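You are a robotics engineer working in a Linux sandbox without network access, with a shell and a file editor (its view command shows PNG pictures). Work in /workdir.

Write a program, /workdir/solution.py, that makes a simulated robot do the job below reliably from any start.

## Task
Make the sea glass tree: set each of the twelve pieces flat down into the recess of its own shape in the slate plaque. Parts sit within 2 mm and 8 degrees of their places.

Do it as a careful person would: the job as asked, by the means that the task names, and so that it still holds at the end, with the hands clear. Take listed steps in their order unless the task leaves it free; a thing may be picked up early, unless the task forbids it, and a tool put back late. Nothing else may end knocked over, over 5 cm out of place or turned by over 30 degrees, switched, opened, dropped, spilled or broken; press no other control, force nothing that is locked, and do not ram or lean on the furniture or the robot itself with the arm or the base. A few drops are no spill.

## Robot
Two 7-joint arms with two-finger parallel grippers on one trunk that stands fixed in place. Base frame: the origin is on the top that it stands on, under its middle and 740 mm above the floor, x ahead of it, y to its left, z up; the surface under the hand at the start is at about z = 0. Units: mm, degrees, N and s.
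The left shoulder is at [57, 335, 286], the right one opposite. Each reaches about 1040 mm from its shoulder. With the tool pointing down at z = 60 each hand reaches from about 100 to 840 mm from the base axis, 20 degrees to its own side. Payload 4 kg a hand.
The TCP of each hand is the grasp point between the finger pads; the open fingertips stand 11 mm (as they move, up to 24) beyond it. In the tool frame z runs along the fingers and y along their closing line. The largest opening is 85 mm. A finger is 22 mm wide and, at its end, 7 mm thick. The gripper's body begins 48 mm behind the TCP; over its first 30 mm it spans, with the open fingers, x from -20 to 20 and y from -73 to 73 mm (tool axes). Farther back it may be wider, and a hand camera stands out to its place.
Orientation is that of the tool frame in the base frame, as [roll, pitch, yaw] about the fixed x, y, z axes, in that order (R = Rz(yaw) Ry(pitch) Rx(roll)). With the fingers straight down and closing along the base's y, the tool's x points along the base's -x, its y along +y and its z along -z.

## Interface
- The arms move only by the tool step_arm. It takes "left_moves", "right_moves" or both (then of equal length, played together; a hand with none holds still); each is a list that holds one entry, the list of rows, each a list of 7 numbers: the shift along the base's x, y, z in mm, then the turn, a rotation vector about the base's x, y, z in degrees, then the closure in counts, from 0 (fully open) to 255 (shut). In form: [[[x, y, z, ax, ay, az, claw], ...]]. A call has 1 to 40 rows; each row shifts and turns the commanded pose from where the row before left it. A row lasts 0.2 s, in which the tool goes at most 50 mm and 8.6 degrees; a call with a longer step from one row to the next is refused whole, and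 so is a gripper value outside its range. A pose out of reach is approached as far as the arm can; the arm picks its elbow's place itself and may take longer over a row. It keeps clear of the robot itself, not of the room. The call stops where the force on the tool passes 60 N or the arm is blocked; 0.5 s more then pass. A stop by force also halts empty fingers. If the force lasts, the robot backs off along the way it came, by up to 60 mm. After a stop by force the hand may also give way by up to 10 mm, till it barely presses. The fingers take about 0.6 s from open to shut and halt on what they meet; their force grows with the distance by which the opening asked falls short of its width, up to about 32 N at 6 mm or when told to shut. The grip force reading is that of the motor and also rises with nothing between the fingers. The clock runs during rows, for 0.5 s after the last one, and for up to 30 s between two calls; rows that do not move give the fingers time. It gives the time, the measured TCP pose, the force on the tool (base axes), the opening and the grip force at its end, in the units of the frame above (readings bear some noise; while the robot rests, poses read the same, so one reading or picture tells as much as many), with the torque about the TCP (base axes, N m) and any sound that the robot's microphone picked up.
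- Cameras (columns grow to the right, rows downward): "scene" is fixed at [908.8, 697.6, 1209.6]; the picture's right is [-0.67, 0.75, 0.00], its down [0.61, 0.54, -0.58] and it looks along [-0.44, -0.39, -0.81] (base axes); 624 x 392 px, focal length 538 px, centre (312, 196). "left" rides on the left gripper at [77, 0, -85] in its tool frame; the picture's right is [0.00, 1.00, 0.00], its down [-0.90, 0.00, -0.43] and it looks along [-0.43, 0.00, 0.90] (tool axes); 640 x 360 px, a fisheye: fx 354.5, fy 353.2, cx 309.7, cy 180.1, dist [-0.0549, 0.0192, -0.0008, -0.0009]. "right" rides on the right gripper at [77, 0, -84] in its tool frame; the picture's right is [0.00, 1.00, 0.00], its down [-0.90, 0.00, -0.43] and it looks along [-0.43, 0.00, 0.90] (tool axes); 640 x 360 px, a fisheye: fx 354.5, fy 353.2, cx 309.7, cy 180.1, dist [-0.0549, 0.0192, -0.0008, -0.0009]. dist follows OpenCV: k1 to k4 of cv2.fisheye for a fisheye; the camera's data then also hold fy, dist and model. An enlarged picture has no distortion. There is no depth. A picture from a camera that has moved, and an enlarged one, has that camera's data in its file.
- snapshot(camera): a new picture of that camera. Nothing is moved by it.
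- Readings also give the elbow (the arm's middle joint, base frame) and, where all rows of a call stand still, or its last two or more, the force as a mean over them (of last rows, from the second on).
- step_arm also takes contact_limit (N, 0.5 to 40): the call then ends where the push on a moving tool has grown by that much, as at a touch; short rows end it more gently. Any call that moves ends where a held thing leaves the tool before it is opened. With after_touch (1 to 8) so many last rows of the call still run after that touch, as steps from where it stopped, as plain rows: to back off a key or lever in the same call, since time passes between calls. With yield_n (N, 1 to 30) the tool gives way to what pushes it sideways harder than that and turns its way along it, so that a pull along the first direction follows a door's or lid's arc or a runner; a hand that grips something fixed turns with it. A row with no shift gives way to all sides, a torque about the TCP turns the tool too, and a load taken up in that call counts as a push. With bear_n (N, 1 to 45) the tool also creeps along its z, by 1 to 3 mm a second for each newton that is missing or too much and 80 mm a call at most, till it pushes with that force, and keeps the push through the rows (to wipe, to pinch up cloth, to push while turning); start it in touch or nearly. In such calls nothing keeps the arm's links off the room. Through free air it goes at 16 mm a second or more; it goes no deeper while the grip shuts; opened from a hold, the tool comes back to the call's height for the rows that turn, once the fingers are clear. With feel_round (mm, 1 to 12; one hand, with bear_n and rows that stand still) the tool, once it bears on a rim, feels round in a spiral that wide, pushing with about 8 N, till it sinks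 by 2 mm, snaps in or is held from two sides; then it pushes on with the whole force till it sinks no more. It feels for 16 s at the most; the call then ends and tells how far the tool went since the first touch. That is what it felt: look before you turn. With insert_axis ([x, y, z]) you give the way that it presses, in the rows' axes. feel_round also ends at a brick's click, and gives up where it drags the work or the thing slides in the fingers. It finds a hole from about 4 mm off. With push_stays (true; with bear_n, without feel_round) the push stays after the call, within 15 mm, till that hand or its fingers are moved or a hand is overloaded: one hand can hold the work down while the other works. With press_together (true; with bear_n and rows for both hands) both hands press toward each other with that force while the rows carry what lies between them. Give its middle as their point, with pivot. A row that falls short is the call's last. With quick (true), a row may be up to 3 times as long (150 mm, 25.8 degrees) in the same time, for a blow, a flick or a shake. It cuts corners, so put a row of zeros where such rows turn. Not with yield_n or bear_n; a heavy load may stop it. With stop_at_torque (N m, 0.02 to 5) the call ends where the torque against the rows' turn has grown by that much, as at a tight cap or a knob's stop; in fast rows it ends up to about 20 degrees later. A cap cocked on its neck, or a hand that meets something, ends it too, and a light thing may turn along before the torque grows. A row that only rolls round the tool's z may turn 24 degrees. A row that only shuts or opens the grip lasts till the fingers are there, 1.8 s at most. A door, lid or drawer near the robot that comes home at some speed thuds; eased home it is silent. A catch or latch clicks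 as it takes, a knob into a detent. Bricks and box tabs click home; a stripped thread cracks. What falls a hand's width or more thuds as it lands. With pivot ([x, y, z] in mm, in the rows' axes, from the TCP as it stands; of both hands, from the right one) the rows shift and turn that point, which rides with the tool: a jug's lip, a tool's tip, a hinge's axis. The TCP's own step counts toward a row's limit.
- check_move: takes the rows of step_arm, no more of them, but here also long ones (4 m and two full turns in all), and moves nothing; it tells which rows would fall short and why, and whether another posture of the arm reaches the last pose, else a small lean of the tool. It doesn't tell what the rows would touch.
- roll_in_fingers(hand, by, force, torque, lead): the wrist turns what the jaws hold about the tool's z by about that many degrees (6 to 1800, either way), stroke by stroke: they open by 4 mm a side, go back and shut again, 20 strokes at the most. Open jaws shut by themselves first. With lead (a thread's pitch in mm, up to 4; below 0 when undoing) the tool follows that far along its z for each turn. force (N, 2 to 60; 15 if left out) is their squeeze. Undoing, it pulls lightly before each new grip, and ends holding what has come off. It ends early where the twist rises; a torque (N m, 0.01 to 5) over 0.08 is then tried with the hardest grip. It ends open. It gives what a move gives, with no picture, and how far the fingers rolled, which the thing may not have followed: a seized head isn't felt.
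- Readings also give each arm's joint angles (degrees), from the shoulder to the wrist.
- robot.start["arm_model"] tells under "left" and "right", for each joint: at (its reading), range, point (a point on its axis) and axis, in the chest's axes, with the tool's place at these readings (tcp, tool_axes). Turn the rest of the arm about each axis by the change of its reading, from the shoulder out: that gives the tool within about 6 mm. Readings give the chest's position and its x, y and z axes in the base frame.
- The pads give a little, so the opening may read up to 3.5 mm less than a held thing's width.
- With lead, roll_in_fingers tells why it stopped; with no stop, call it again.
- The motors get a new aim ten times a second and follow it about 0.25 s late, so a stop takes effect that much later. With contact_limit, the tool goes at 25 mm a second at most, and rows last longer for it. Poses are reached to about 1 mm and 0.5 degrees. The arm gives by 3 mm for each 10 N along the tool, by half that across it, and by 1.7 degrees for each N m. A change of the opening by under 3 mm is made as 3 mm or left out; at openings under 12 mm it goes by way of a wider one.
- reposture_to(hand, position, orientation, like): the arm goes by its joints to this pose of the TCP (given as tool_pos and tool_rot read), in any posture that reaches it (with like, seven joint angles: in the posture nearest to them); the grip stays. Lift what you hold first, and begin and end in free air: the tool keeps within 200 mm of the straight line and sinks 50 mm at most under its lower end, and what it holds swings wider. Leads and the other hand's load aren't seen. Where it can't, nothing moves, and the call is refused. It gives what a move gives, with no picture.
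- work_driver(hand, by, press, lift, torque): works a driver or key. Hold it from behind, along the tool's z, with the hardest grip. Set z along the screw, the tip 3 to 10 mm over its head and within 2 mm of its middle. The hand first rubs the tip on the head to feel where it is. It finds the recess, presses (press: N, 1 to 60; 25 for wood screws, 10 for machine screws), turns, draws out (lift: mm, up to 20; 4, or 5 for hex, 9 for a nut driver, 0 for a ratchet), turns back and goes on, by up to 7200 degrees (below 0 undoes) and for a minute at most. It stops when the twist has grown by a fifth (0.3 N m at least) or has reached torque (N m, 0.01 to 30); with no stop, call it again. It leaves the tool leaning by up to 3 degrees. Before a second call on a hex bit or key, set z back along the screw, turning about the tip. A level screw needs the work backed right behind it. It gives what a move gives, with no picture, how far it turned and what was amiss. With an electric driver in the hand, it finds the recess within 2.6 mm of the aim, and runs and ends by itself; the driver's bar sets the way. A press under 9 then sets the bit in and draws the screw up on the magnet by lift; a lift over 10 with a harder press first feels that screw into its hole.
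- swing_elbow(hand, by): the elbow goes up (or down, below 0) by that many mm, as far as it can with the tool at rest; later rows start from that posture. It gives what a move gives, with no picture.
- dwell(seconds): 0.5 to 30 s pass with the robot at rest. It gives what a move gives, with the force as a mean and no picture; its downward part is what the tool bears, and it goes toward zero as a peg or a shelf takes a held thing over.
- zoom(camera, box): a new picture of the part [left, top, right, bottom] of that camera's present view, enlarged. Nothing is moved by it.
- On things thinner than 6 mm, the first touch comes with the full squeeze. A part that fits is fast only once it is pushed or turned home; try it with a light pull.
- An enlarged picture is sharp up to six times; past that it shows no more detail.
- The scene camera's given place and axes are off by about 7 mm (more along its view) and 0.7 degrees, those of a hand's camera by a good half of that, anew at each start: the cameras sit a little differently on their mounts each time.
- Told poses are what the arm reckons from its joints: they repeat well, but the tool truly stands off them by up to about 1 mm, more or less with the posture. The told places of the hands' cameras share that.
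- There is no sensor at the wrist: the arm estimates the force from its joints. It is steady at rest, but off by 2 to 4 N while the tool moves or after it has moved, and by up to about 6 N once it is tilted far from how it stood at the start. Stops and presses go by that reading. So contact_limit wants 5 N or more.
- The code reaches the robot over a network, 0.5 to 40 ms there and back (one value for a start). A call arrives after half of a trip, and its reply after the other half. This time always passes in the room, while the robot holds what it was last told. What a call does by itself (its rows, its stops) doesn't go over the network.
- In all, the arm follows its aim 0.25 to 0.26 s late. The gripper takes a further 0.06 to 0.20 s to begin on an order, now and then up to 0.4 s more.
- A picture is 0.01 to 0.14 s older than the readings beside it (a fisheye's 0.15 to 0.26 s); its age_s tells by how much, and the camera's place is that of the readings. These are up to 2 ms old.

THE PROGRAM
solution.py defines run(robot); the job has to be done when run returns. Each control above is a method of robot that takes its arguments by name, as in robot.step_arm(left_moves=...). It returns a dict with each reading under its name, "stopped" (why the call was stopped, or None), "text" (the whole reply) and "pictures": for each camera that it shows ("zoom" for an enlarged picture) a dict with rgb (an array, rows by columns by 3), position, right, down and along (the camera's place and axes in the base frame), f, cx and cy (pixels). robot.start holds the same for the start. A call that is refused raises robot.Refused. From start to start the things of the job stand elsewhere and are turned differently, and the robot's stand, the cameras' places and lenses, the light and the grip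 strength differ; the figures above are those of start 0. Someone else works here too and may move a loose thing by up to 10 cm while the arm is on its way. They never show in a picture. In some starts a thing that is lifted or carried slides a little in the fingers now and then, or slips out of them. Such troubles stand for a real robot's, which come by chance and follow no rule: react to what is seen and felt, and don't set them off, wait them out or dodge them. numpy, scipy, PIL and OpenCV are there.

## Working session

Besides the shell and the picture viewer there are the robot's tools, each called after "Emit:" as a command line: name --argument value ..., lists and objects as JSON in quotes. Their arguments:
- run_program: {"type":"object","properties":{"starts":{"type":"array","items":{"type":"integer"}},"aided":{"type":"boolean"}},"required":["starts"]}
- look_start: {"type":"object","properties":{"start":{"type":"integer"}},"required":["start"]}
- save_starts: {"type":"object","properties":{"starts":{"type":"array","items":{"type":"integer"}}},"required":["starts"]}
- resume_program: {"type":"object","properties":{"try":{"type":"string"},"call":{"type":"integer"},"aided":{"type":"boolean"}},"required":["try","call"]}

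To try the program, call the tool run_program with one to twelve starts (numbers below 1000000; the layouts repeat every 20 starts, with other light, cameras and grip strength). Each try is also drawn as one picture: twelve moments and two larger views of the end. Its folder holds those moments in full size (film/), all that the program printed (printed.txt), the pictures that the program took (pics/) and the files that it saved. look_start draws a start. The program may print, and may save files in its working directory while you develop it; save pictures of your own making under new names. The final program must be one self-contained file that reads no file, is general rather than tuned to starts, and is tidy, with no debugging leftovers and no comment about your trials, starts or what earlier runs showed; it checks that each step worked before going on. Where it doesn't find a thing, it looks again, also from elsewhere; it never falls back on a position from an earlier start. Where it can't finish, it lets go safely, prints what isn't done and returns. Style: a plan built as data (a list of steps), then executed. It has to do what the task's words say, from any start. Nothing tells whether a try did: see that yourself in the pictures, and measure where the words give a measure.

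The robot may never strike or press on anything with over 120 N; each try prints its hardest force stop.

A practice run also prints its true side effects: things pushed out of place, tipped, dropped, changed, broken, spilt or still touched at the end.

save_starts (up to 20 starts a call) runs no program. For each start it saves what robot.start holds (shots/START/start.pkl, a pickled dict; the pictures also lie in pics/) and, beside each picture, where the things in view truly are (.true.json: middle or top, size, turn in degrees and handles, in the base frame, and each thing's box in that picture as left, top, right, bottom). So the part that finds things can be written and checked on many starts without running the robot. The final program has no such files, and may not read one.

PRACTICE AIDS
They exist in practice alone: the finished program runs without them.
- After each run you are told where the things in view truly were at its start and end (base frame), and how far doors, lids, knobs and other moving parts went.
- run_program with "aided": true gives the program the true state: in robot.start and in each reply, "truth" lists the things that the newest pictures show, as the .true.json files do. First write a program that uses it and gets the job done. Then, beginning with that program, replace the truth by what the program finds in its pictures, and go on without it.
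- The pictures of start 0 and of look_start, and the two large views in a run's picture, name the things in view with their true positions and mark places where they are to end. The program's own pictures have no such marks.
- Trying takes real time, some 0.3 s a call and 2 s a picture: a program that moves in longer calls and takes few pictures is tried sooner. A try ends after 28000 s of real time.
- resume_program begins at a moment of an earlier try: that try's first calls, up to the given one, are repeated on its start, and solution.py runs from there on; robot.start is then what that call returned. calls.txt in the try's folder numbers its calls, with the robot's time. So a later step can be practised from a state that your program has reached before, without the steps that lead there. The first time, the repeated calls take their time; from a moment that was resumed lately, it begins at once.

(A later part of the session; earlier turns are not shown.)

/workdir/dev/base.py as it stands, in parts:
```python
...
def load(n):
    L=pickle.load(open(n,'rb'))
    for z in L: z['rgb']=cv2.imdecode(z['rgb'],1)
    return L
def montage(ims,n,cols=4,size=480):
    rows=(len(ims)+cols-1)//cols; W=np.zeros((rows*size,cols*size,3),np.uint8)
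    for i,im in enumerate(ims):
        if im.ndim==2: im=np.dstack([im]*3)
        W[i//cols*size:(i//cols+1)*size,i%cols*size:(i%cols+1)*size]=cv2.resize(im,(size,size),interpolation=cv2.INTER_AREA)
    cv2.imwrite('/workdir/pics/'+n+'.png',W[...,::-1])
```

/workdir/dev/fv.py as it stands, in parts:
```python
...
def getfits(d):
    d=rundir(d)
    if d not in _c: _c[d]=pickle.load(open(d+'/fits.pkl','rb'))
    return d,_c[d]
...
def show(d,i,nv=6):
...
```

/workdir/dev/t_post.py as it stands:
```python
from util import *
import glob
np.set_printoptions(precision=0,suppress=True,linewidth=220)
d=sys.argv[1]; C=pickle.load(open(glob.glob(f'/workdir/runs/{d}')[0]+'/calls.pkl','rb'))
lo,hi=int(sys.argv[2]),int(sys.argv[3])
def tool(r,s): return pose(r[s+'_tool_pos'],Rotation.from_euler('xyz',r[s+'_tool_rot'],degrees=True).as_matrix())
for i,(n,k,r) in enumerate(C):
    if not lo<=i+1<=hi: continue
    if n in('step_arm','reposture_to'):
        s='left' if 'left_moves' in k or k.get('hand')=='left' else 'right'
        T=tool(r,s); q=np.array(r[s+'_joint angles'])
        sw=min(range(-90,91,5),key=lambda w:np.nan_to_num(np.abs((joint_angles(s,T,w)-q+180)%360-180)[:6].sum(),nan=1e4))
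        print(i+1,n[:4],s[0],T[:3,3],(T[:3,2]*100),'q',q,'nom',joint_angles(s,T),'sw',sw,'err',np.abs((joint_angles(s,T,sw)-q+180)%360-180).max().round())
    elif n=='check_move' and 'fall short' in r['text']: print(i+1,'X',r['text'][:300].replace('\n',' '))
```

```bash
cd /workdir; f=runs/016_start1/trace.txt; sed -n '/^\[28[6-9] /,/^\[303 /p' $f | cut -c1-200 | head -12; echo; sed -n '/^\[425 /,/^\[436 /p' $f | cut -c1-200; sed -n '/^\[49[0-9] /,/^\[512 /p' $f | cut -c1-220 | head -14; cd dev; python3 t_post.py 016_start1 289 293 | cut -c1-170; python3 t_post.py 016_start1 431 437 | cut -c1-170;  python3 t_post.py 016_start1 501 505 | cut -c1-170; grep -h 'check:' ../runs/016_start9/trace.txt | cut -c1-200 | sed -n '2,4p'; sed -n '/^\[12[0-2][0-9] /p' ../$f | grep -v check | head -8 | cut -c1-200
```

```text
[286 t454]   closed 31.2 vs 31.1
[288 t455]   fit42 measure_grip #1 err0.07 seen0.7 [-0.1  0.   0.1  0.   0.4  0.1]
[288 t455]  SEAT right
[291 t459]   fit43 measure_grip #1 err0.09 seen0.8 [ 0.   0.1  0.1  0.1  0.  -0.6]
[291 t459]   plq44 err0.05 seen0.28 [-0.2 -0.4 -0.  -0.   0.  -0. ]
[292 t461]    TROUBLE settle the right arm stopped short
[292 t461]   TROUBLE seat the right arm stopped short
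[292 t461]  FIND #1
[303 t477]   fit45 in_recess #1 err0.16 seen0.6 [ 0.  -0.4  0.9  1.8  0.  -0.1]

[425 t653]   fit75 seat #6 err0.05 seen0.6 [ 0.3  0.2  0.  -0.  -0.   0. ]
[425 t653]  plan cost 12.6
[425 t653]  PICK right #8 grasp(w29 flaw1.1 appr[-0.7 -0.7 -0. ] at[20.9 16.8  7. ])
[430 t663]   fit76 pick #8 err0.08 seen0.6 [ 0.4 -0.3  0.1 -0.  -0.  -0.3]
[434 t668]   feel left 1.1 [ 0.3 -0.6  1.1  0.1  0.4  0.4] F [-1.4 -1.8  1.8]
[435 t670]   closed 21.2 vs 29.2
[436 t671]   STOP stopped in row 5 (right hand): the held thing left the tool; the commanded pose is now the
[497 t784]    rec80 white 3 #8 [ 128.9 -331.8    6.6] yaw-107 tilt180 err0.10 d0.10 [0.37, 0.37]
[497 t784]  plan cost 11.6
[497 t784]  PICK right #8 grasp(w30 flaw0.7 appr[0.  0.7 0.7] at[ -0.5 -11.4 -21.4])
[500 t788]   fit81 pick #8 err0.09 seen1.0 [ 0.1  0.2  0.2 -0.  -0.   0.3]
[502 t792]   feel left 0.2 [ 0.4  0.3 -0.   0.4  0.1  0.3] F [-0.6 -1.2  1. ]
[503 t794]   closed 30.0 vs 29.7
[504 t795]   TROUBLE pick the right arm stopped short
[504 t795]  HAND_OVER right grasp(w27 flaw0.2 appr[ 0.  0. -1.] at[-2.4  1.  23.5])
[505 t795]   check: right hand would fall short: row 1, 2, 3, 4, 5, 6, 7, 8, 9, 10 (row 1: the arm would meet the robot's body; short by 64.0 mm and 0.0 degrees; another posture of the arm r
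[506 t795]   check: right hand would fall short: row 1, 2, 5, 6, 7 (row 1: the arm would meet the robot's body; short by 64.0 mm and 0.0 degrees; another posture of the arm reaches the last 
[507 t795]   check: right hand would fall short: row 1, 2 (row 1: the arm would meet the robot's body; short by 64.0 mm and 0.0 degrees; another posture of the arm reaches the last pose)
[508 t795]   check: right hand would fall short: row 1, 2, 5, 6, 7, 8, 9, 10, 11, 12, 13 (row 1: the arm would meet the robot's body; short by 64.0 mm and 0.0 degrees; another posture of the
[510 t796]   check: right hand would fall short: row 1, 2, 3, 4, 5, 6, 7, 8, 9, 10 (row 1: the arm would meet the robot's body; short by 64.0 mm and 0.0 degrees; another posture of the arm r
[511 t796]   check: right hand would fall short: row 1, 2, 5, 6, 7 (row 1: the arm would meet the robot's body; short by 64.0 mm and 0.0 degrees; another posture of the arm reaches the last 
290 step r [201. -47.  85.] [  -0.   -0. -100.] q [  62.   24.   -1.  128.    1.   29. -156.] nom [  63.   24.    0.  128.   -0.   29. -155.] sw 0 err 1.0
292 step r [208. -48.  53.] [   2.   -1. -100.] q [  64.   29.    1.  129.    2.   22. -156.] nom [  63.   29.    0.  129.    3.   22. -158.] sw 0 err 2.0
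431 step r [ 171. -342.   59.] [-62.  17. -77.] q [-36.  46. -33. 132.  20.  50. -18.] nom [-12.  40.  -0. 133.  -3.  47.  11.] sw 25 err 3.0
432 step r [ 170. -341.   59.] [-61.  17. -77.] q [-36.  46. -32. 132.  20.  50. -19.] nom [-12.  40.  -0. 133.  -3.  46.  11.] sw 25 err 4.0
433 step r [ 170. -341.   58.] [-61.  17. -77.] q [-36.  46. -32. 132.  20.  50. -19.] nom [-12.  40.  -0. 133.  -3.  46.  11.] sw 25 err 4.0
434 step r [ 158. -339.   44.] [-62.  16. -76.] q [-34.  48. -31. 134.  22.  46. -20.] nom [-12.  43.   0. 135.  -3.  42.  12.] sw 25 err 4.0
435 step r [ 158. -339.   43.] [-62.  16. -76.] q [-34.  48. -30. 134.  22.  46. -20.] nom [-12.  43.   0. 135.  -3.  42.  12.] sw 25 err 4.0
436 step r [ 158. -339.   89.] [-62.  16. -77.] q [-38.  41. -36. 134.  17.  54. -18.] nom [-12.  34.   0. 135.  -3.  51.  11.] sw 25 err 4.0
501 step r [ 153. -338.   41.] [-68.  20. -71.] q [-30.  50. -22. 132.  15.  48. 156.] nom [-13.  47.  -0. 133.  -3.  46. 180.] sw 15 err 3.0
502 step r [ 141. -334.   28.] [-68.  20. -70.] q [-29.  52. -22. 134.  16.  43. 156.] nom [ -13.   49.    0.  134.   -4.   41. -179.] sw 15 err 3.0
503 step r [ 141. -334.   28.] [-68.  20. -70.] q [-29.  52. -22. 134.  16.  43. 156.] nom [ -13.   49.   -0.  134.   -4.   41. -179.] sw 15 err 3.0
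504 step r [ 141. -334.   37.] [-68.  20. -71.] q [-30.  51. -22. 134.  16.  45. 156.] nom [ -13.   48.   -0.  135.   -4.   43. -179.] sw 20 err 4.0
505 X right hand would fall short: row 1, 2, 3, 4, 5, 6, 7, 8, 9, 10 (row 1: the arm would meet the robot's body; short by 64.0 mm and 0.0 degrees; another posture of the
[437 t720]   check: left hand would fall short: row 9, 10, 11 (row 9: the arm would meet the other arm; short by 34.0 mm and 5.0 degrees; another posture of the arm reaches the last pose)
[438 t720]   check: left hand would fall short: row 8, 9, 10, 11, 12, 13, 14, 15, 16, 17, 18, 19 (row 8: joint 6, 7 at its end (1 is at the shoulder); short by 21.0 mm and 18.0 degrees; anot
[441 t725]   check: left hand would fall short: row 6, 7, 8 (row 6: the arm would meet the other arm; short by 30.0 mm and 4.0 degrees; another posture of the arm reaches the last pose)
[1204 t977]   fit92 measure_grip #4 err0.10 seen0.9 [ 0.6  0.3  0.5  0.2  0.1 -0.2]
[1206 t979]   fit93 hand_over #4 err0.05 seen0.9 [ 0.4  0.  -0.  -0.  -0.1  0. ]
[1209 t982]   settle [-0.4 -0.1  0.6 -0.  -0.3 -0. ]
[1210 t984]   feel left -0.0 [ 0.4 -0.1 -0.1 -0.   0.2 -0. ] F [2.2 2.5 0.9]
[1211 t986]   closed 25.2 vs 25.6
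[1215 t990]   fit94 measure_grip #4 err0.13 seen0.7 [-0.2 -0.1 -0.   0.1 -0.3  0.1]
[1215 t990]  SEAT left
[1220 t999]   fit95 measure_grip #4 err0.08 seen0.7 [-0.4  0.3  0.   0.1  0.1  0.1]
```

```bash
cd /workdir/dev; python3 fv.py 016_start4 81 83 99 101 103 106; python3 - <<'E'
import sys; sys.path.insert(0,'/workdir/dev')
from lay import *
from fv import pic,rundir,getfits,show
a=cv2.imread('/workdir/pics/a.png')[...,::-1]
ims=[a[i//4*400:(i//4+1)*400,i%4*400:(i%4+1)*400] for i in range(6)]
d,F=getfits('016_start9')
i=[i for i,e in enumerate(F) if e['kind']=='rec' and e['res'] and e['res'][0][0]==3][0]; ims+=show('016_start9',i,2)
montage(ims,'a',4,330)
E
```

```text
(no output)
```

View /workdir/pics/a.png

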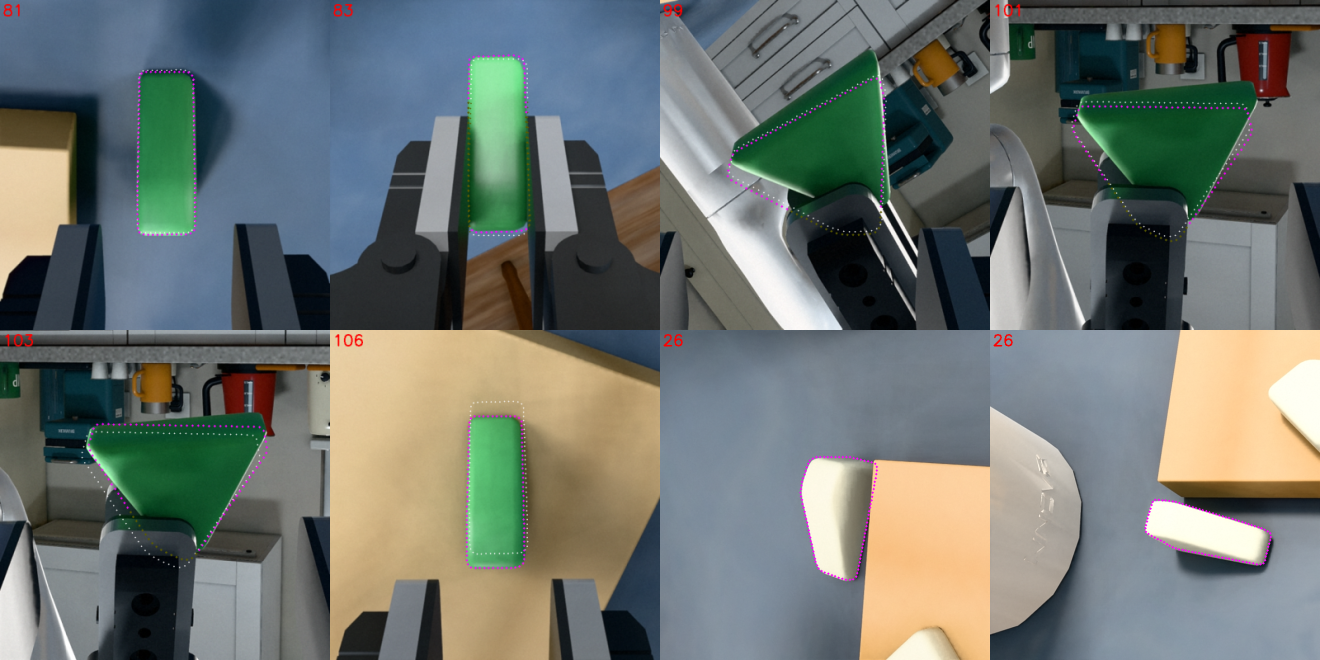

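```bash
cd /workdir; sed -n '/^\[166 /,/^\[212 /p' runs/016_start4/trace.txt | cut -c1-150 | grep -v STOP; cd dev; python3 - <<'E'
import pickle
C=pickle.load(open('/workdir/runs/016_start1/calls.pkl','rb'))
for i in (289,291):
    n,k,r=C[i]; print(n,k['right_moves'][0][:2] ,{a:b for a,b in r.items() if a.startswith('right') and 'joint' not in a and 'elbow' not in a},r['stopped'],r['text'][-120:])
E
python3 - <<'E'
import sys; sys.path.insert(0,'/workdir/dev')
from fv import *
d,F=getfits('016_start4'); I=[i for i,e in enumerate(F) if 178<=e['views'][0][0]<=210]; print([(i,F[i]['kind']) for i in I])
ims=[]
for i in I[:2]+I[-3:-2]: ims+=show('016_start4',i)
montage(ims,'a',3,520)
E
```

```text
[166 t265]   rec27 green 3 #1 [ 383.4 -365.9   11.7] yaw-2 tilt90 err0.15 d0.15 [0.21, 0.24]
[166 t265]  plan cost 0.9
[166 t265]  PICK left #3 grasp(w25 flaw0.1 appr[ 0.  0. -1.] at[-7.   2.  23.6])
[171 t277]   fit28 pick #3 err0.09 seen1.0 [-0.2 -0.5  0.1  0.  -0.  -0.2]
[174 t281]   feel left 0.3 [ 0.3  0.2  0.3  0.1 -0.   0. ] F [-0.1  0.1  0.7]
[175 t282]   closed 24.9 vs 24.6
[177 t284]   fit29 measure_grip #3 err0.08 seen0.8 [-0.2 -0.4  0.  -0.2 -0.   0.4]
[177 t284]  SEAT left
[180 t291]   fit30 measure_grip #3 err0.12 seen0.8 [-0.  -0.8  0.  -0.4 -0.   0.9]
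[180 t291]   plq31 err0.07 seen0.27 [ 0.4  0.2  0.1 -0.   0.   0. ]
[183 t294]   settle [ 0.2  0.6 -1.2  0.5  0.2 -0.1]
[184 t295]   feel left 4.4 [ 0.1 -0.3  4.5 -0.1 -0.1  0.3] F [-1.  -0.7 -1.1]
[186 t296]   fit32 measure_grip #3 err0.12 seen0.8 [-0.   0.4 -0.1  0.1 -0.  -0. ]
[186 t296]   plq33 err0.07 seen0.28 [ 0.4  0.4 -0.  -0.   0.   0. ]
[189 t300]   feel left 3.9 [ 0.1  0.1  3.9  0.2  0.4 -0.2] F [-0.5  0.5  1.9]
[191 t301]   fit34 measure_grip #3 err0.16 seen0.8 [-0.1 -0.5  0.  -0.1 -0.  -0. ]
[191 t301]   plq35 err0.06 seen0.27 [ 0.4  0.3  0.2 -0.   0.   0. ]
[194 t305]   settle [-0.6  0.4 -0.2 -0.  -0.1  0.2]
[195 t306]   feel left 2.9 [-0.8  0.1  2.8  0.3  0.  -0.2] F [-0.7  0.8  1. ]
[197 t307]   fit36 measure_grip #3 err0.09 seen0.8 [-0.   0.2 -0.   0.1 -0.  -0.1]
[197 t307]   plq37 err0.07 seen0.27 [ 0.3  0.3 -0.  -0.   0.   0. ]
[200 t311]   settle [-0.1  0.7 -0.2 -0.3  0.1  0.1]
[201 t312]   feel left 2.5 [ 1.   0.1  2.5  0.4 -0.2  0.2] F [-0.3  1.   0.3]
[203 t313]   fit38 measure_grip #3 err0.13 seen0.8 [-0.1  0.4 -0.   0.1 -0.  -0.1]
[203 t313]   plq39 err0.06 seen0.28 [ 0.2  0.5 -0.1 -0.   0.   0.1]
[207 t318]   feel left 1.8 [-0.2  0.4  1.8 -0.   0.  -0.3] F [-1.4 -0.8  3.7]
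[210 t322]   fit40 seat #3 err0.07 seen0.6 [ 0.1  0.7  0.  -0.   0.  -1. ]
[210 t322]  plan cost 2.1
[210 t322]  PICK left #8 grasp(w27 flaw0.1 appr[ 0.  0. -1.] at[ 1.   1.4 23.5])
[213 t325]   fit41 pick #8 err0.08 seen1.0 [ 0.4  0.3  0.   0.  -0.   0.5]
[217 t330]   feel left -0.3 [ 0.8 -0.2 -0.3  0.2  0.   0. ] F [ 0.2  0.  -0.3]
[218 t332]   closed 27.3 vs 27.1
[220 t334]   fit42 measure_grip #8 err0.10 seen0.9 [ 0.3  0.1  0.  -0.5  0.1  0.1]
[220 t334]  SEAT left
[223 t339]   fit43 measure_grip #8 err0.11 seen0.9 [-0.  -0.4 -0.   0.1  0.  -0. ]
[223 t339]   plq44 err0.07 seen0.35 [ 0.3 -0.5  0.1  0.   0.   0. ]
[225 t342]   feel left 0.2 [-0.1 -0.2  0.2  0.1 -0.2 -0.4] F [ 0.3 -0.3  1.6]
[228 t345]   fit45 seat #8 err0.07 seen0.7 [-0.3  0.1  0.  -0.   0.   0.1]
[228 t345]  plan cost 0.7
[228 t345]  PICK left #9 grasp(w24 flaw0.1 appr[ 0.  0. -1.] at[-4.  -0.4 23.7])
[231 t351]   fit46 pick #9 err0.10 seen1.0 [0.2 0.2 0.1 0.  0.  0.4]
[234 t355]   settle [-0.2  0.8  0.5  0.  -0.4 -0.3]
[235 t356]   feel left -0.2 [-0.1 -0.  -0.2 -0.  -0.   0.2] F [-1.2 -0.1 -0.3]
[236 t358]   closed 24.4 vs 24.2
[238 t359]   fit47 measure_grip #9 err0.07 seen0.7 [-0.2 -0.1  0.1 -0.3  0.1  0.2]
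[238 t359]  SEAT left
[241 t366]   fit48 measure_grip #9 err0.08 seen0.7 [-0.2 -0.5 -0.   0.1 -0.   0. ]
[241 t366]   plq49 err0.06 seen0.32 [ 0.3 -0.4  0.   0.  -0.   0. ]
[245 t370]   feel left 0.5 [ 0.3 -0.2  0.5  0.2 -0.2  0.2] F [-0.7  0.6 -0.7]
[248 t373]   fit50 seat #9 err0.07 seen0.7 [-0.  -0.4  0.  -0.  -0.  -0.6]
[248 t373]  plan cost 0.5
[248 t373]  PICK left #10 grasp(w29 flaw0.1 appr[ 0.  0. -1.] at[-4.  -1.3 23.4])
[251 t379]   fit51 pick #10 err0.07 seen1.0 [ 0.6  0.1  0.1  0.   0.  -0. ]
[254 t383]   settle [ 0.2 -0.5  0.2  0.2  0.4 -0.4]
[255 t384]   feel left 0.4 [-0.   0.   0.4 -0.5 -0.   0.1] F [-0.6  0.   0.3]
[256 t386]   closed 28.4 vs 28.8
[258 t388]   fit52 measure_grip #10 err0.07 seen0.7 [ 0.   0.3 -0.1  0.7 -0.3  0.1]
[258 t388]  SEAT left
[261 t395]   fit53 measure_grip #10 err0.11 seen0.7 [-0.5 -0.4 -0.1 -0.4  0.5  0.2]
[261 t395]   plq54 err0.04 seen0.12 [ 0.3 -0.4 -0.  -0.   0.   0. ]
[265 t399]   feel left 0.5 [ 0.3  0.1  0.5 -0.2  0.1  0.1] F [-2.4 -1.2  0.5]
[268 t402]   fit55 seat #10 err0.05 seen0.7 [ 0.5  0.6  0.  -0.  -0.  -0.1]
[268 t402]  plan cost 0.8
[268 t402]  PICK right #4 grasp(w26 flaw0.1 appr[ 0.  0. -1.] at[ 3.8 -1.3 23.6])
[273 t418]   fit56 pick #4 err0.06 seen1.0 [-0.3  0.4  0.1 -0.  -0.  -0.2]
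[276 t421]   settle [-0.7 -0.5  0.6  0.   0.   0. ]
[277 t422]   feel left -0.6 [ 0.2 -0.3 -0.6  0.   0.   0. ] F [1.3 1.8 0.7]
[278 t424]   closed 25.2 vs 25.6
[280 t426]   fit57 measure_grip #4 err0.04 seen0.8 [ 0.3  0.1  0.1  0.2 -0.4 -0.1]
[280 t426]  SEAT right
[283 t434]   fit58 measure_grip #4 err0.11 seen0.7 [-0.2 -0.   0.   0.3  0.3 -0.1]
[283 t434]   plq59 err0.16 seen0.19 [-0.3  0.3 -0.1 -0.   0.  -0. ]
[286 t437]   settle [0.9 0.4 0.1 0.1 0.1 0.1]
[287 t438]   feel left 0.2 [-0.5 -0.1  0.2  0.1  0.1  0.1] F [-0.7  0.9 -0.1]
[290 t442]   fit60 seat #4 err0.05 seen0.7 [ 0.  -0.4  0.   0.  -0.   0.1]
[290 t442]  plan cost 3.7
[290 t442]  PICK right #11 grasp(w37 flaw0.7 appr[-0.1  0.5 -0.9] at[-0.1 -9.9 23.1])
[293 t445]   fit61 pick #11 err0.14 seen1.0 [ 0.7 -0.3  0.2 -0.   0.   0. ]
[295 t448]   feel left -0.1 [-0.5 -0.2  0.1 -0.  -0.2  0.1] F [1.9 0.4 0.4]
[296 t450]   closed 37.1 vs 36.9
[298 t452]   fit62 measure_grip #11 err0.12 seen0.9 [-0.5  0.   0.2 -0.1 -0.2 -0.2]
[298 t452]  SEAT right
[301 t455]   fit63 measure_grip #11 err0.14 seen0.9 [-0.1 -0.1  0.  -0.1  0.6  0.1]
[301 t455]   plq64 err0.20 seen0.45 [-0.1  0.1  0.2 -0.   0.   0. ]
[305 t460]   feel left -0.4 [ 0.3 -0.5 -0.4  0.1 -0.  -0.3] F [2.5 3.1 1.1]
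[308 t463]   fit65 seat #11 err0.08 seen0.6 [ 0.7 -0.2  0.  -0.  -0.   0.4]
[308 t463]  plan cost 0.8
[308 t463]  PICK right #5 grasp(w20 flaw0.1 appr[ 0.  0. -1.] at[13.9 -0.9 23.9])
[311 t466]   fit66 pick #5 err0.11 seen1.0 [-0.3 -0.2  0.1  0.   0.  -0.2]
[313 t469]   feel left -0.1 [ 0.2 -0.4 -0.1  0.   0.3 -0.3] F [ 0.9 -0.1  0.5]
[314 t471]   closed 20.3 vs 19.8
[316 t473]   fit67 measure_grip #5 err0.06 seen0.6 [-0.3 -0.   0.   0.   0.2 -1.2]
[316 t473]  SEAT right
[319 t477]   fit68 measure_grip #5 err0.14 seen0.6 [-0.2  0.1  0.1 -0.2  0.   0.2]
[319 t477]   plq69 err0.10 seen0.30 [-0.1  0.3  0.1 -0.   0.   0. ]
[322 t480]   settle [-0.5 -0.5 -0.9 -0.1 -0.3  0. ]
[323 t481]   feel left 0.2 [ 0.1 -0.1  0.2  0.1  0.2  0. ] F [-0.3  0.8 -1. ]
[326 t484]   fit70 seat #5 err0.16 seen0.8 [-0.1  0.1  0.   0.   0.  -0.8]
[326 t484]  plan cost 0.6
[326 t484]  PICK left #6 grasp(w33 flaw0.1 appr[ 0.  0. -1.] at[-0.7 -1.9 23. ])
[331 t494]   fit71 pick #6 err0.06 seen1.0 [ 0.3 -0.1  0.1  0.  -0.  -0. ]
[334 t497]   settle [-0.4 -0.5 -1.  -0.   0.1 -0. ]
[335 t499]   feel left 0.5 [-0.5  0.7  0.5 -0.2 -0.3 -0. ] F [-0.6 -0.2  0.5]
[336 t500]   closed 33.1 vs 33.1
[338 t502]   fit72 measure_grip #6 err0.06 seen0.8 [ 0.7 -0.5 -0.1 -0.2 -0.4  0.1]
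[338 t502]  SEAT left
[341 t507]   fit73 measure_grip #6 err0.07 seen0.8 [-0.1 -0.1 -0.1 -0.2  0.3  0.3]
[341 t507]   plq74 err0.05 seen0.12 [ 0.2 -0.1 -0.  -0.   0.   0. ]
[345 t512]   feel left 0.4 [ 0.4  0.4  0.4 -0.2  0.3  0.4] F [-0.6  1.   1.8]
[348 t514]   fit75 seat #6 err0.05 seen0.6 [ 0.3  0.3  0.  -0.  -0.  -0. ]
[348 t514]  plan cost 1.4
[348 t514]  PICK left #7 grasp(w25 flaw0.5 appr[ 0.  0. -1.] at[-10.4   4.7  23.6])
[351 t518]   fit76 pick #7 err0.11 seen0.8 [-0.3 -0.2  0.1 -0.  -0.  -0.1]
[353 t521]   feel left 0.2 [-0.1 -0.1  0.2 -0.2  0.1 -0. ] F [-0.4 -0.6 -0.3]
[354 t523]   closed 25.2 vs 24.9
[356 t524]   fit77 measure_grip #7 err0.06 seen0.8 [-0.1 -0.1  0.  -0.3  0.  -0.1]
[356 t524]  SEAT left
[359 t531]   fit78 measure_grip #7 err0.10 seen0.8 [-0.1 -0.   0.   0.3 -0.   0. ]
[359 t531]   plq79 err0.08 seen0.13 [ 0.2  0.2  0.  -0.   0.   0. ]
[361 t534]   feel left 0.1 [-0.3 -0.3  0.1  0.2 -0.3 -0.1] F [ 0.3 -0.4  1.4]
[364 t536]   fit80 seat #7 err0.04 seen0.7 [-0.2 -0.5  0.   0.   0.  -0.1]
[364 t536]  plan cost 7.2
[364 t536]  PICK right #1 grasp(w12 flaw1.4 appr[-0.2 -1.   0. ] at[13.2 28.9  0. ])
[369 t545]   fit81 pick #1 err0.26 seen1.0 [-0.4 -0.   0.1 -0.  -0.1 -0.1]
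[372 t548]   settle [ 0.4 -0.5 -0.1  0.  -0.1  0.1]
[373 t550]   feel left 0.6 [-0.9  0.4  0.8  0.1 -0.1  0.1] F [1.9 0.8 2. ]
[374 t552]   closed 12.8 vs 12.5
[376 t553]   fit82 measure_grip #1 err0.15 seen0.4 [ 1.5 -0.1 -0.2 -0.1 -0.1 -0.4]
[376 t553]  HAND_OVER right grasp(w36 flaw0.1 appr[ 0.  0. -1.] at[ 4.5 -2.3 22.7])
[381 t563]   fit83 measure_grip #1 err0.23 seen0.5 [-0.5  0.3 -0.2 -0.8 -1.3  1.5]
[381 t563]   fit90 measure_grip #1 err0.15 seen0.5 [-1.   0.   0.6  1.7  5.8  3.6]
[381 t563]   fit91 measure_grip #1 err0.16 seen0.5 [-0.5  0.1 -0.1 -1.6 -3.5  0.6]
[381 t563]   fit92 measure_grip #1 err0.18 seen0.5 [-0.7  1.2 -2.9  1.8  6.1  3.6]
[381 t563]   fit94 measure_grip #1 err0.15 seen0.5 [ 2.  -1.4  2.1  4.3 15.1  7. ]
[383 t565]   fit99 hand_over #1 err0.59 seen0.8 [-0.6  0.5  0.4  0.1  0.1 -0. ]
[384 t566]   TROUBLE hand_over the other hand does not see it clearly
[384 t566]  HAND_OVER right grasp(w40 flaw0.9 appr[ 0.  0. -1.] at[ -0.2 -10.   22.2])
[391 t575]   fit100 measure_grip #1 err0.13 seen0.5 [-0.2  0.   0.   0.2  0.4 -1. ]
[393 t576]   fit101 hand_over #1 err0.48 seen0.8 [ 0.4  0.1  1.1 -0.  -0.1  0. ]
[394 t578]   TROUBLE hand_over the other hand does not see it clearly
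[394 t578]  HAND_OVER right grasp(w40 flaw0.9 appr[ 0.  0. -1.] at[ -0.2 -10.   22.2])
[401 t587]   fit102 measure_grip #1 err0.15 seen0.5 [ 0.1 -0.1  0.  -0.1 -0.1  0.9]
[403 t588]   fit103 hand_over #1 err0.56 seen0.8 [ 1.6 -0.5 -1.9  0.   0.1 -0. ]
[404 t590]   TROUBLE hand_over the other hand does not see it clearly
[404 t590]  HAND_OVER right grasp(w40 flaw0.9 appr[ 0.  0. -1.] at[ -0.2 -10.   22.2])
[411 t598]   fit104 measure_grip #1 err0.14 seen0.5 [-0.2  0.1 -0.   0.  -0.  -0.2]
[413 t600]   fit105 hand_over #1 err0.56 seen0.8 [ 1.4 -0.6 -1.7 -0.  -0.1 -0. ]
[414 t601]   TROUBLE hand_over the other hand does not see it clearly
[414 t601]  LAY_DOWN right
[419 t609]   feel left 7.9 [-0.3  0.2  7.9 -0.  -0.3  0.1] F [-0.3  1.9 -0.5]
[422 t612]   fit106 lay_down #1 err0.20 seen1.0 [ 0.2 -3.7  0.1  0.   0.  -0.9]
[422 t612]  plan cost 7.0
[422 t612]  PICK left #0 grasp(w35 flaw0.1 appr[-0. -0.  1.] at[ -2.2  -1.7 -21.5])
[427 t624]   fit107 pick #0 err0.05 seen1.0 [ 0.1 -0.1  0.1 -0.   0.   0.1]
[429 t627]   feel left 0.1 [-0.2  0.2  0.1 -0.1  0.1 -0.1] F [-0.1  0.8  0.8]
[430 t629]   closed 34.5 vs 34.6
[432 t631]   fit108 measure_grip #0 err0.04 seen0.9 [-0.1 -0.6 -0.1 -0.1 -0.   0.1]
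[432 t631]  HAND_OVER left grasp(w33 flaw0.9 appr[ 0.  0. -1.] at[ 0.5 -1.6 23. ])
[437 t642]   fit109 measure_grip #0 err0.11 seen0.9 [ 0.3 -0.1  0.1 -0.1  0.5  0.1]
[439 t643]   fit110 hand_over #0 err0.05 seen0.9 [-0.1  0.2 -0.1  0.  -0.1 -0. ]
[442 t646]   settle [-0.7  0.5  0.2 -0.1  0.  -0.1]
[443 t648]   feel left 0.5 [-0.3 -0.5 -0.4  0.   0.  -0.2] F [ 3.3 -3.6 -2.3]
[444 t650]   closed 32.5 vs 32.8
[448 t654]   fit111 measure_grip #0 err0.12 seen0.8 [-0.1  0.2  0.2 -0.6 -0.3 -0.6]
[448 t654]  SEAT right
[453 t663]   fit112 measure_grip #0 err0.08 seen0.8 [-0.5 -0.1 -0.1 -0.1 -0.1 -3.7]
[453 t663]   plq113 err0.06 seen0.41 [-0.2  0.3  0.  -0.   0.  -0. ]
[456 t666]   settle [ 0.8 -0.1 -0.2  0.  -0.   0.2]
[457 t668]   feel left 0.7 [ 0.1 -0.5  0.7  0.  -0.   0.2] F [ 0.8  1.1 -0.1]
[460 t671]   fit114 seat #0 err0.05 seen0.5 [-0.4 -0.2  0.  -0.   0.  -0.1]
[460 t671]  plan cost 3.6
[460 t671]  PICK right #2 grasp(w28 flaw0.8 appr[-0.7 -0.1 -0.7] at[20.4  1.8 21.5])
[463 t677]   fit115 pick #2 err0.08 seen1.0 [ 0.   0.2  0.  -0.  -0.  -0.4]
[465 t680]   feel left 0.0 [-0.   0.1  0.1 -0.  -0.  -0.4] F [ 0.4 -2.3 -1.2]
[466 t681]   closed 28.1 vs 27.7
[468 t683]   fit116 measure_grip #2 err0.08 seen0.8 [-0.2  0.2  0.   0.1  0.1 -0.2]
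[468 t683]  SEAT right
[470 t686]   TROUBLE seat it has slipped out of the fingers
[470 t686]  FIND #2
[479 t697]   rec117 aqua 3 none [242.2   9.8  20. ]
[479 t697]   SURVEY
[505 t726]    RELOCATE [264.  15.   0.] yaw90 tilt0
[514 t748]     plq118 err0.43 seen1.00 [ 0.8 -0.6  0.  -0.   0.  -0.1]
[514 t748]   plaque [264.6  14.5   0. ] yaw90 tilt0 ['[260.4 300.7  -0. ] yaw98 tilt0', '[ 283.3 -247.6    0. ] yaw84 tilt0'] [array([ 5.2,  2.5, -3.8
[519 t767]    reposture left
[530 t781]    rec119 aqua 3 #2 [147.1 -29.3  22.4] yaw-178 tilt0 err0.10 d0.10 [0.33, 0.33]
[530 t781]  plan cost 1.8
[530 t781]  PICK left #2 grasp(w28 flaw0.1 appr[ 0.  0. -1.] at[-0.1 -4.1 23.4])
[535 t795]   fit120 pick #2 err0.06 seen1.0 [ 0.5 -0.2  0.1  0.   0.  -0.2]
[538 t798]   settle [ 0.5 -0.5 -0.9  0.2  0.5  0.2]
[539 t800]   feel left -0.1 [-0.1 -0.2 -0.1  0.1 -0.1  0.2] F [-0.8 -0.1  0.3]
[540 t802]   closed 28.4 vs 28.2
[542 t803]   fit121 measure_grip #2 err0.07 seen0.8 [ 0.1  0.1  0.  -0.4  0.3 -0.3]
[542 t803]  SEAT left
[545 t807]   fit122 measure_grip #2 err0.15 seen0.8 [ 0.1 -0.   0.   0.1  0.1  0. ]
[545 t807]   plq123 err0.18 seen0.36 [ 0.3 -0.1  0.   0.   0.  -0.1]
[548 t810]   settle [ 0.2  0.7 -0.7 -0.  -0.1 -0.2]
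[549 t812]   feel left 0.3 [-0.2 -0.4  0.4  0.   0.   0.2] F [-0.1  0.2 -0.5]
[552 t815]   fit124 seat #2 err0.05 seen0.7 [ 0.  -0.7  0.   0.  -0.  -0.1]
[552 t815]  REVIEW
[591 t826]   fit125 in_recess #8 err0.07 seen0.6 [ 0.  -0.2  0.3 -0.   0.4 -0.4]
[591 t826]   fit126 in_recess #11 err0.10 seen0.6 [ 0.7 -0.2  0.2 -0.  -1.5 -0.2]
[591 t826]   fit127 in_recess #5 err0.07 seen0.5 [ 0.1 -0.   0.4  0.2  1.  -0.4]
[591 t826]   fit128 in_recess #6 err0.08 seen0.6 [ 0.7 -0.3 -0.  -0.8  0.   0.1]
[591 t826]   fit129 in_recess #2 err0.09 seen0.6 [-0.  -0.8  0.6  0.7 -0.4  0.1]
[591 t826]   fit130 in_recess #4 err0.08 seen0.6 [ 0.1 -0.4  0.3 -1.   2.1  0.3]
[591 t826]   fit131 in_recess #9 err0.08 seen0.6 [ 0.4 -0.7  0.  -0.6  0.7 -0.5]
[591 t826]   fit132 in_recess #0 err0.06 seen0.6 [-0.5 -0.5  0.5  0.1 -0.1  0. ]
[591 t826]   fit133 in_recess #10 err0.06 seen0.6 [ 0.8 -0.  -0.1 -0.4  0.2 -0.1]
[591 t826]   fit134 in_recess #7 err0.06 seen0.6 [-0.4 -0.8  0.5  0.  -0.5  0.1]
[591 t826]   fit135 in_recess #3 err0.07 seen0.4 [-0.3  0.1  0.1 -0.2 -0.4 -0.7]
[591 t826]  plan cost 4.9
[591 t826]  PICK right #1 grasp(w12 flaw0.2 appr[-0.2 -1.   0. ] at[11.7 20.1  0. ])
[596 t835]   fit136 pick #1 err0.17 seen1.0 [-0.1 -0.1  0.1  0.1  0.  -0.1]
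[599 t838]   settle [-0.3 -0.2  0.6  0.3 -0.1  0.1]
[600 t840]   feel left -0.6 [-0.9  0.4 -0.7 -0.3  0.  -0.4] F [1.3 1.  0.8]
[601 t842]   closed 12.8 vs 12.5
[603 t844]   fit137 measure_grip #1 err0.19 seen0.9 [-0.1  0.3  0.1  1.3  0.2 -0.4]
[603 t844]  HAND_OVER right grasp(w36 flaw0.1 appr[ 0.  0. -1.] at[ 4.5 -2.3 22.7])
[608 t851]   fit138 measure_grip #1 err0.17 seen0.9 [ 0.1 -0.1  0.2  0.   1.2  0.1]
[610 t852]   fit139 hand_over #1 err0.26 seen0.7 [ 0.2 -0.1 -0.  -0.  -0.5 -0. ]
[613 t856]   settle [ 0.7  0.6 -0.5  0.  -0.  -0. ]
[614 t858]   feel left -0.3 [-0.  -0.5  0.8 -0.  -0.   0.1] F [-3.9 -0.5  0.1]
[615 t859]   closed 35.7 vs 35.7
[619 t864]   fit140 measure_grip #1 err0.08 seen0.8 [ 0.1  0.1 -0.5 -0.2 -1.7 -0.7]
[619 t864]  SEAT left
[624 t873]   fit141 measure_grip #1 err0.11 seen0.8 [ 0.2 -0.1  0.1  0.  -0.  -0.1]
[624 t873]   plq142 err0.20 seen0.72 [ 0.2 -0.1 -0.  -0.  -0.  -0. ]
[627 t877]   feel left 0.3 [-0.3  0.3  0.3  0.1  0.1 -0.2] F [-0.5  0.2  0.3]
[630 t880]   fit143 seat #1 err0.05 seen0.6 [-0.4 -0.2  0.   0.  -0.   1.5]
[630 t880]  REVIEW
[672 t891]   fit144 in_recess #8 err0.08 seen0.5 [-0.2 -0.1 -0.  -1.4 -0.2 -0.6]
[672 t891]   fit145 in_recess #1 err0.07 seen0.4 [-0.4 -0.4  0.2 -0.5 -0.3  1.6]
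[672 t891]   fit146 in_recess #11 err0.10 seen0.6 [ 0.7 -0.1  0.1 -0.6  0.8 -0.2]
[672 t891]   fit147 in_recess #5 err0.06 seen0.5 [-0.1  0.   0.1 -0.3  0.1 -0.2]
[672 t891]   fit148 in_recess #6 err0.06 seen0.5 [ 0.5 -0.1 -0.1 -0.4 -0.1  0.4]
[672 t891]   fit149 in_recess #2 err0.06 seen0.5 [-0.3 -0.6  0.2 -1.   0.3 -0. ]
[672 t891]   fit150 in_recess #4 err0.07 seen0.5 [-0.1 -0.3  0.  -0.2  0.8  0.4]
[672 t891]   fit151 in_recess #9 err0.08 seen0.6 [ 0.4 -0.5  0.  -1.2  0.6 -0. ]
[672 t891]   fit152 in_recess #0 err0.08 seen0.6 [-0.6 -0.4  0.4  0.2  0.1 -0.3]
[672 t891]   fit153 in_recess #10 err0.07 seen0.5 [ 0.7  0.1 -0.3 -1.  -0.2 -0.2]
[672 t891]   fit154 in_recess #7 err0.07 seen0.5 [-0.6 -0.9  0.3 -0.5  1.1 -0.2]
[672 t891]   fit155 in_recess #3 err0.07 seen0.6 [-0.3  0.4  0.2 -0.7 -0.6 -0.7]
[674 t896]  TRUTH [] [1.2 2. ]
step_arm [[0.0, 0.0, 25.6, 0.0, 0.0, 0.0, 255], [-18.9, 18.7, -0.0, -0.04, 0.0, -6.63, 255]] {'right_tool_pos': [200.8, -46.9, 85.2], 'right_tool_rot': [179.8, -0.2, -91.4], 'right_contact_force': [-2.5, -0.3, -1.1], 'right_mean force': [-2.38, -0.38, -1.39], 'right_wrist_torque': [0.01, -0.35, 0.08], 'right_gripper_width': 31.2, 'right_grasp_force': 31.0} None z of: [80.0, -360.0]
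chest position: [-0.1, -0.0, 285.7]
chest axes: [[1.0, 0.0, 0.0], [0.0, 1.0, 0.0], [0.0, 0.0, 1.0]]
step_arm [[-0.1, -0.3, -18.7, -0.14, -0.12, 0.18, 255], [-0.2, -0.2, -18.7, -0.14, -0.13, 0.17, 255]] {'right_tool_pos': [207.8, -47.8, 53.3], 'right_tool_rot': [-179.1, -0.8, -91.4], 'right_contact_force': [14.1, -5.3, 13.5], 'right_mean force': [12.87, -5.3, 12.47], 'right_wrist_torque': [-0.25, -0.28, -0.06], 'right_gripper_width': 4.5, 'right_grasp_force': 28.7} None 80.0, -360.0]
chest position: [-0.1, -0.0, 285.7]
chest axes: [[1.0, 0.0, 0.0001], [0.0, 1.0, 0.0], [-0.0001, 0.0, 1.0]]
[(30, 'fit'), (31, 'plq'), (32, 'fit'), (33, 'plq'), (34, 'fit'), (35, 'plq'), (36, 'fit'), (37, 'plq'), (38, 'fit'), (39, 'plq'), (40, 'fit')]
```

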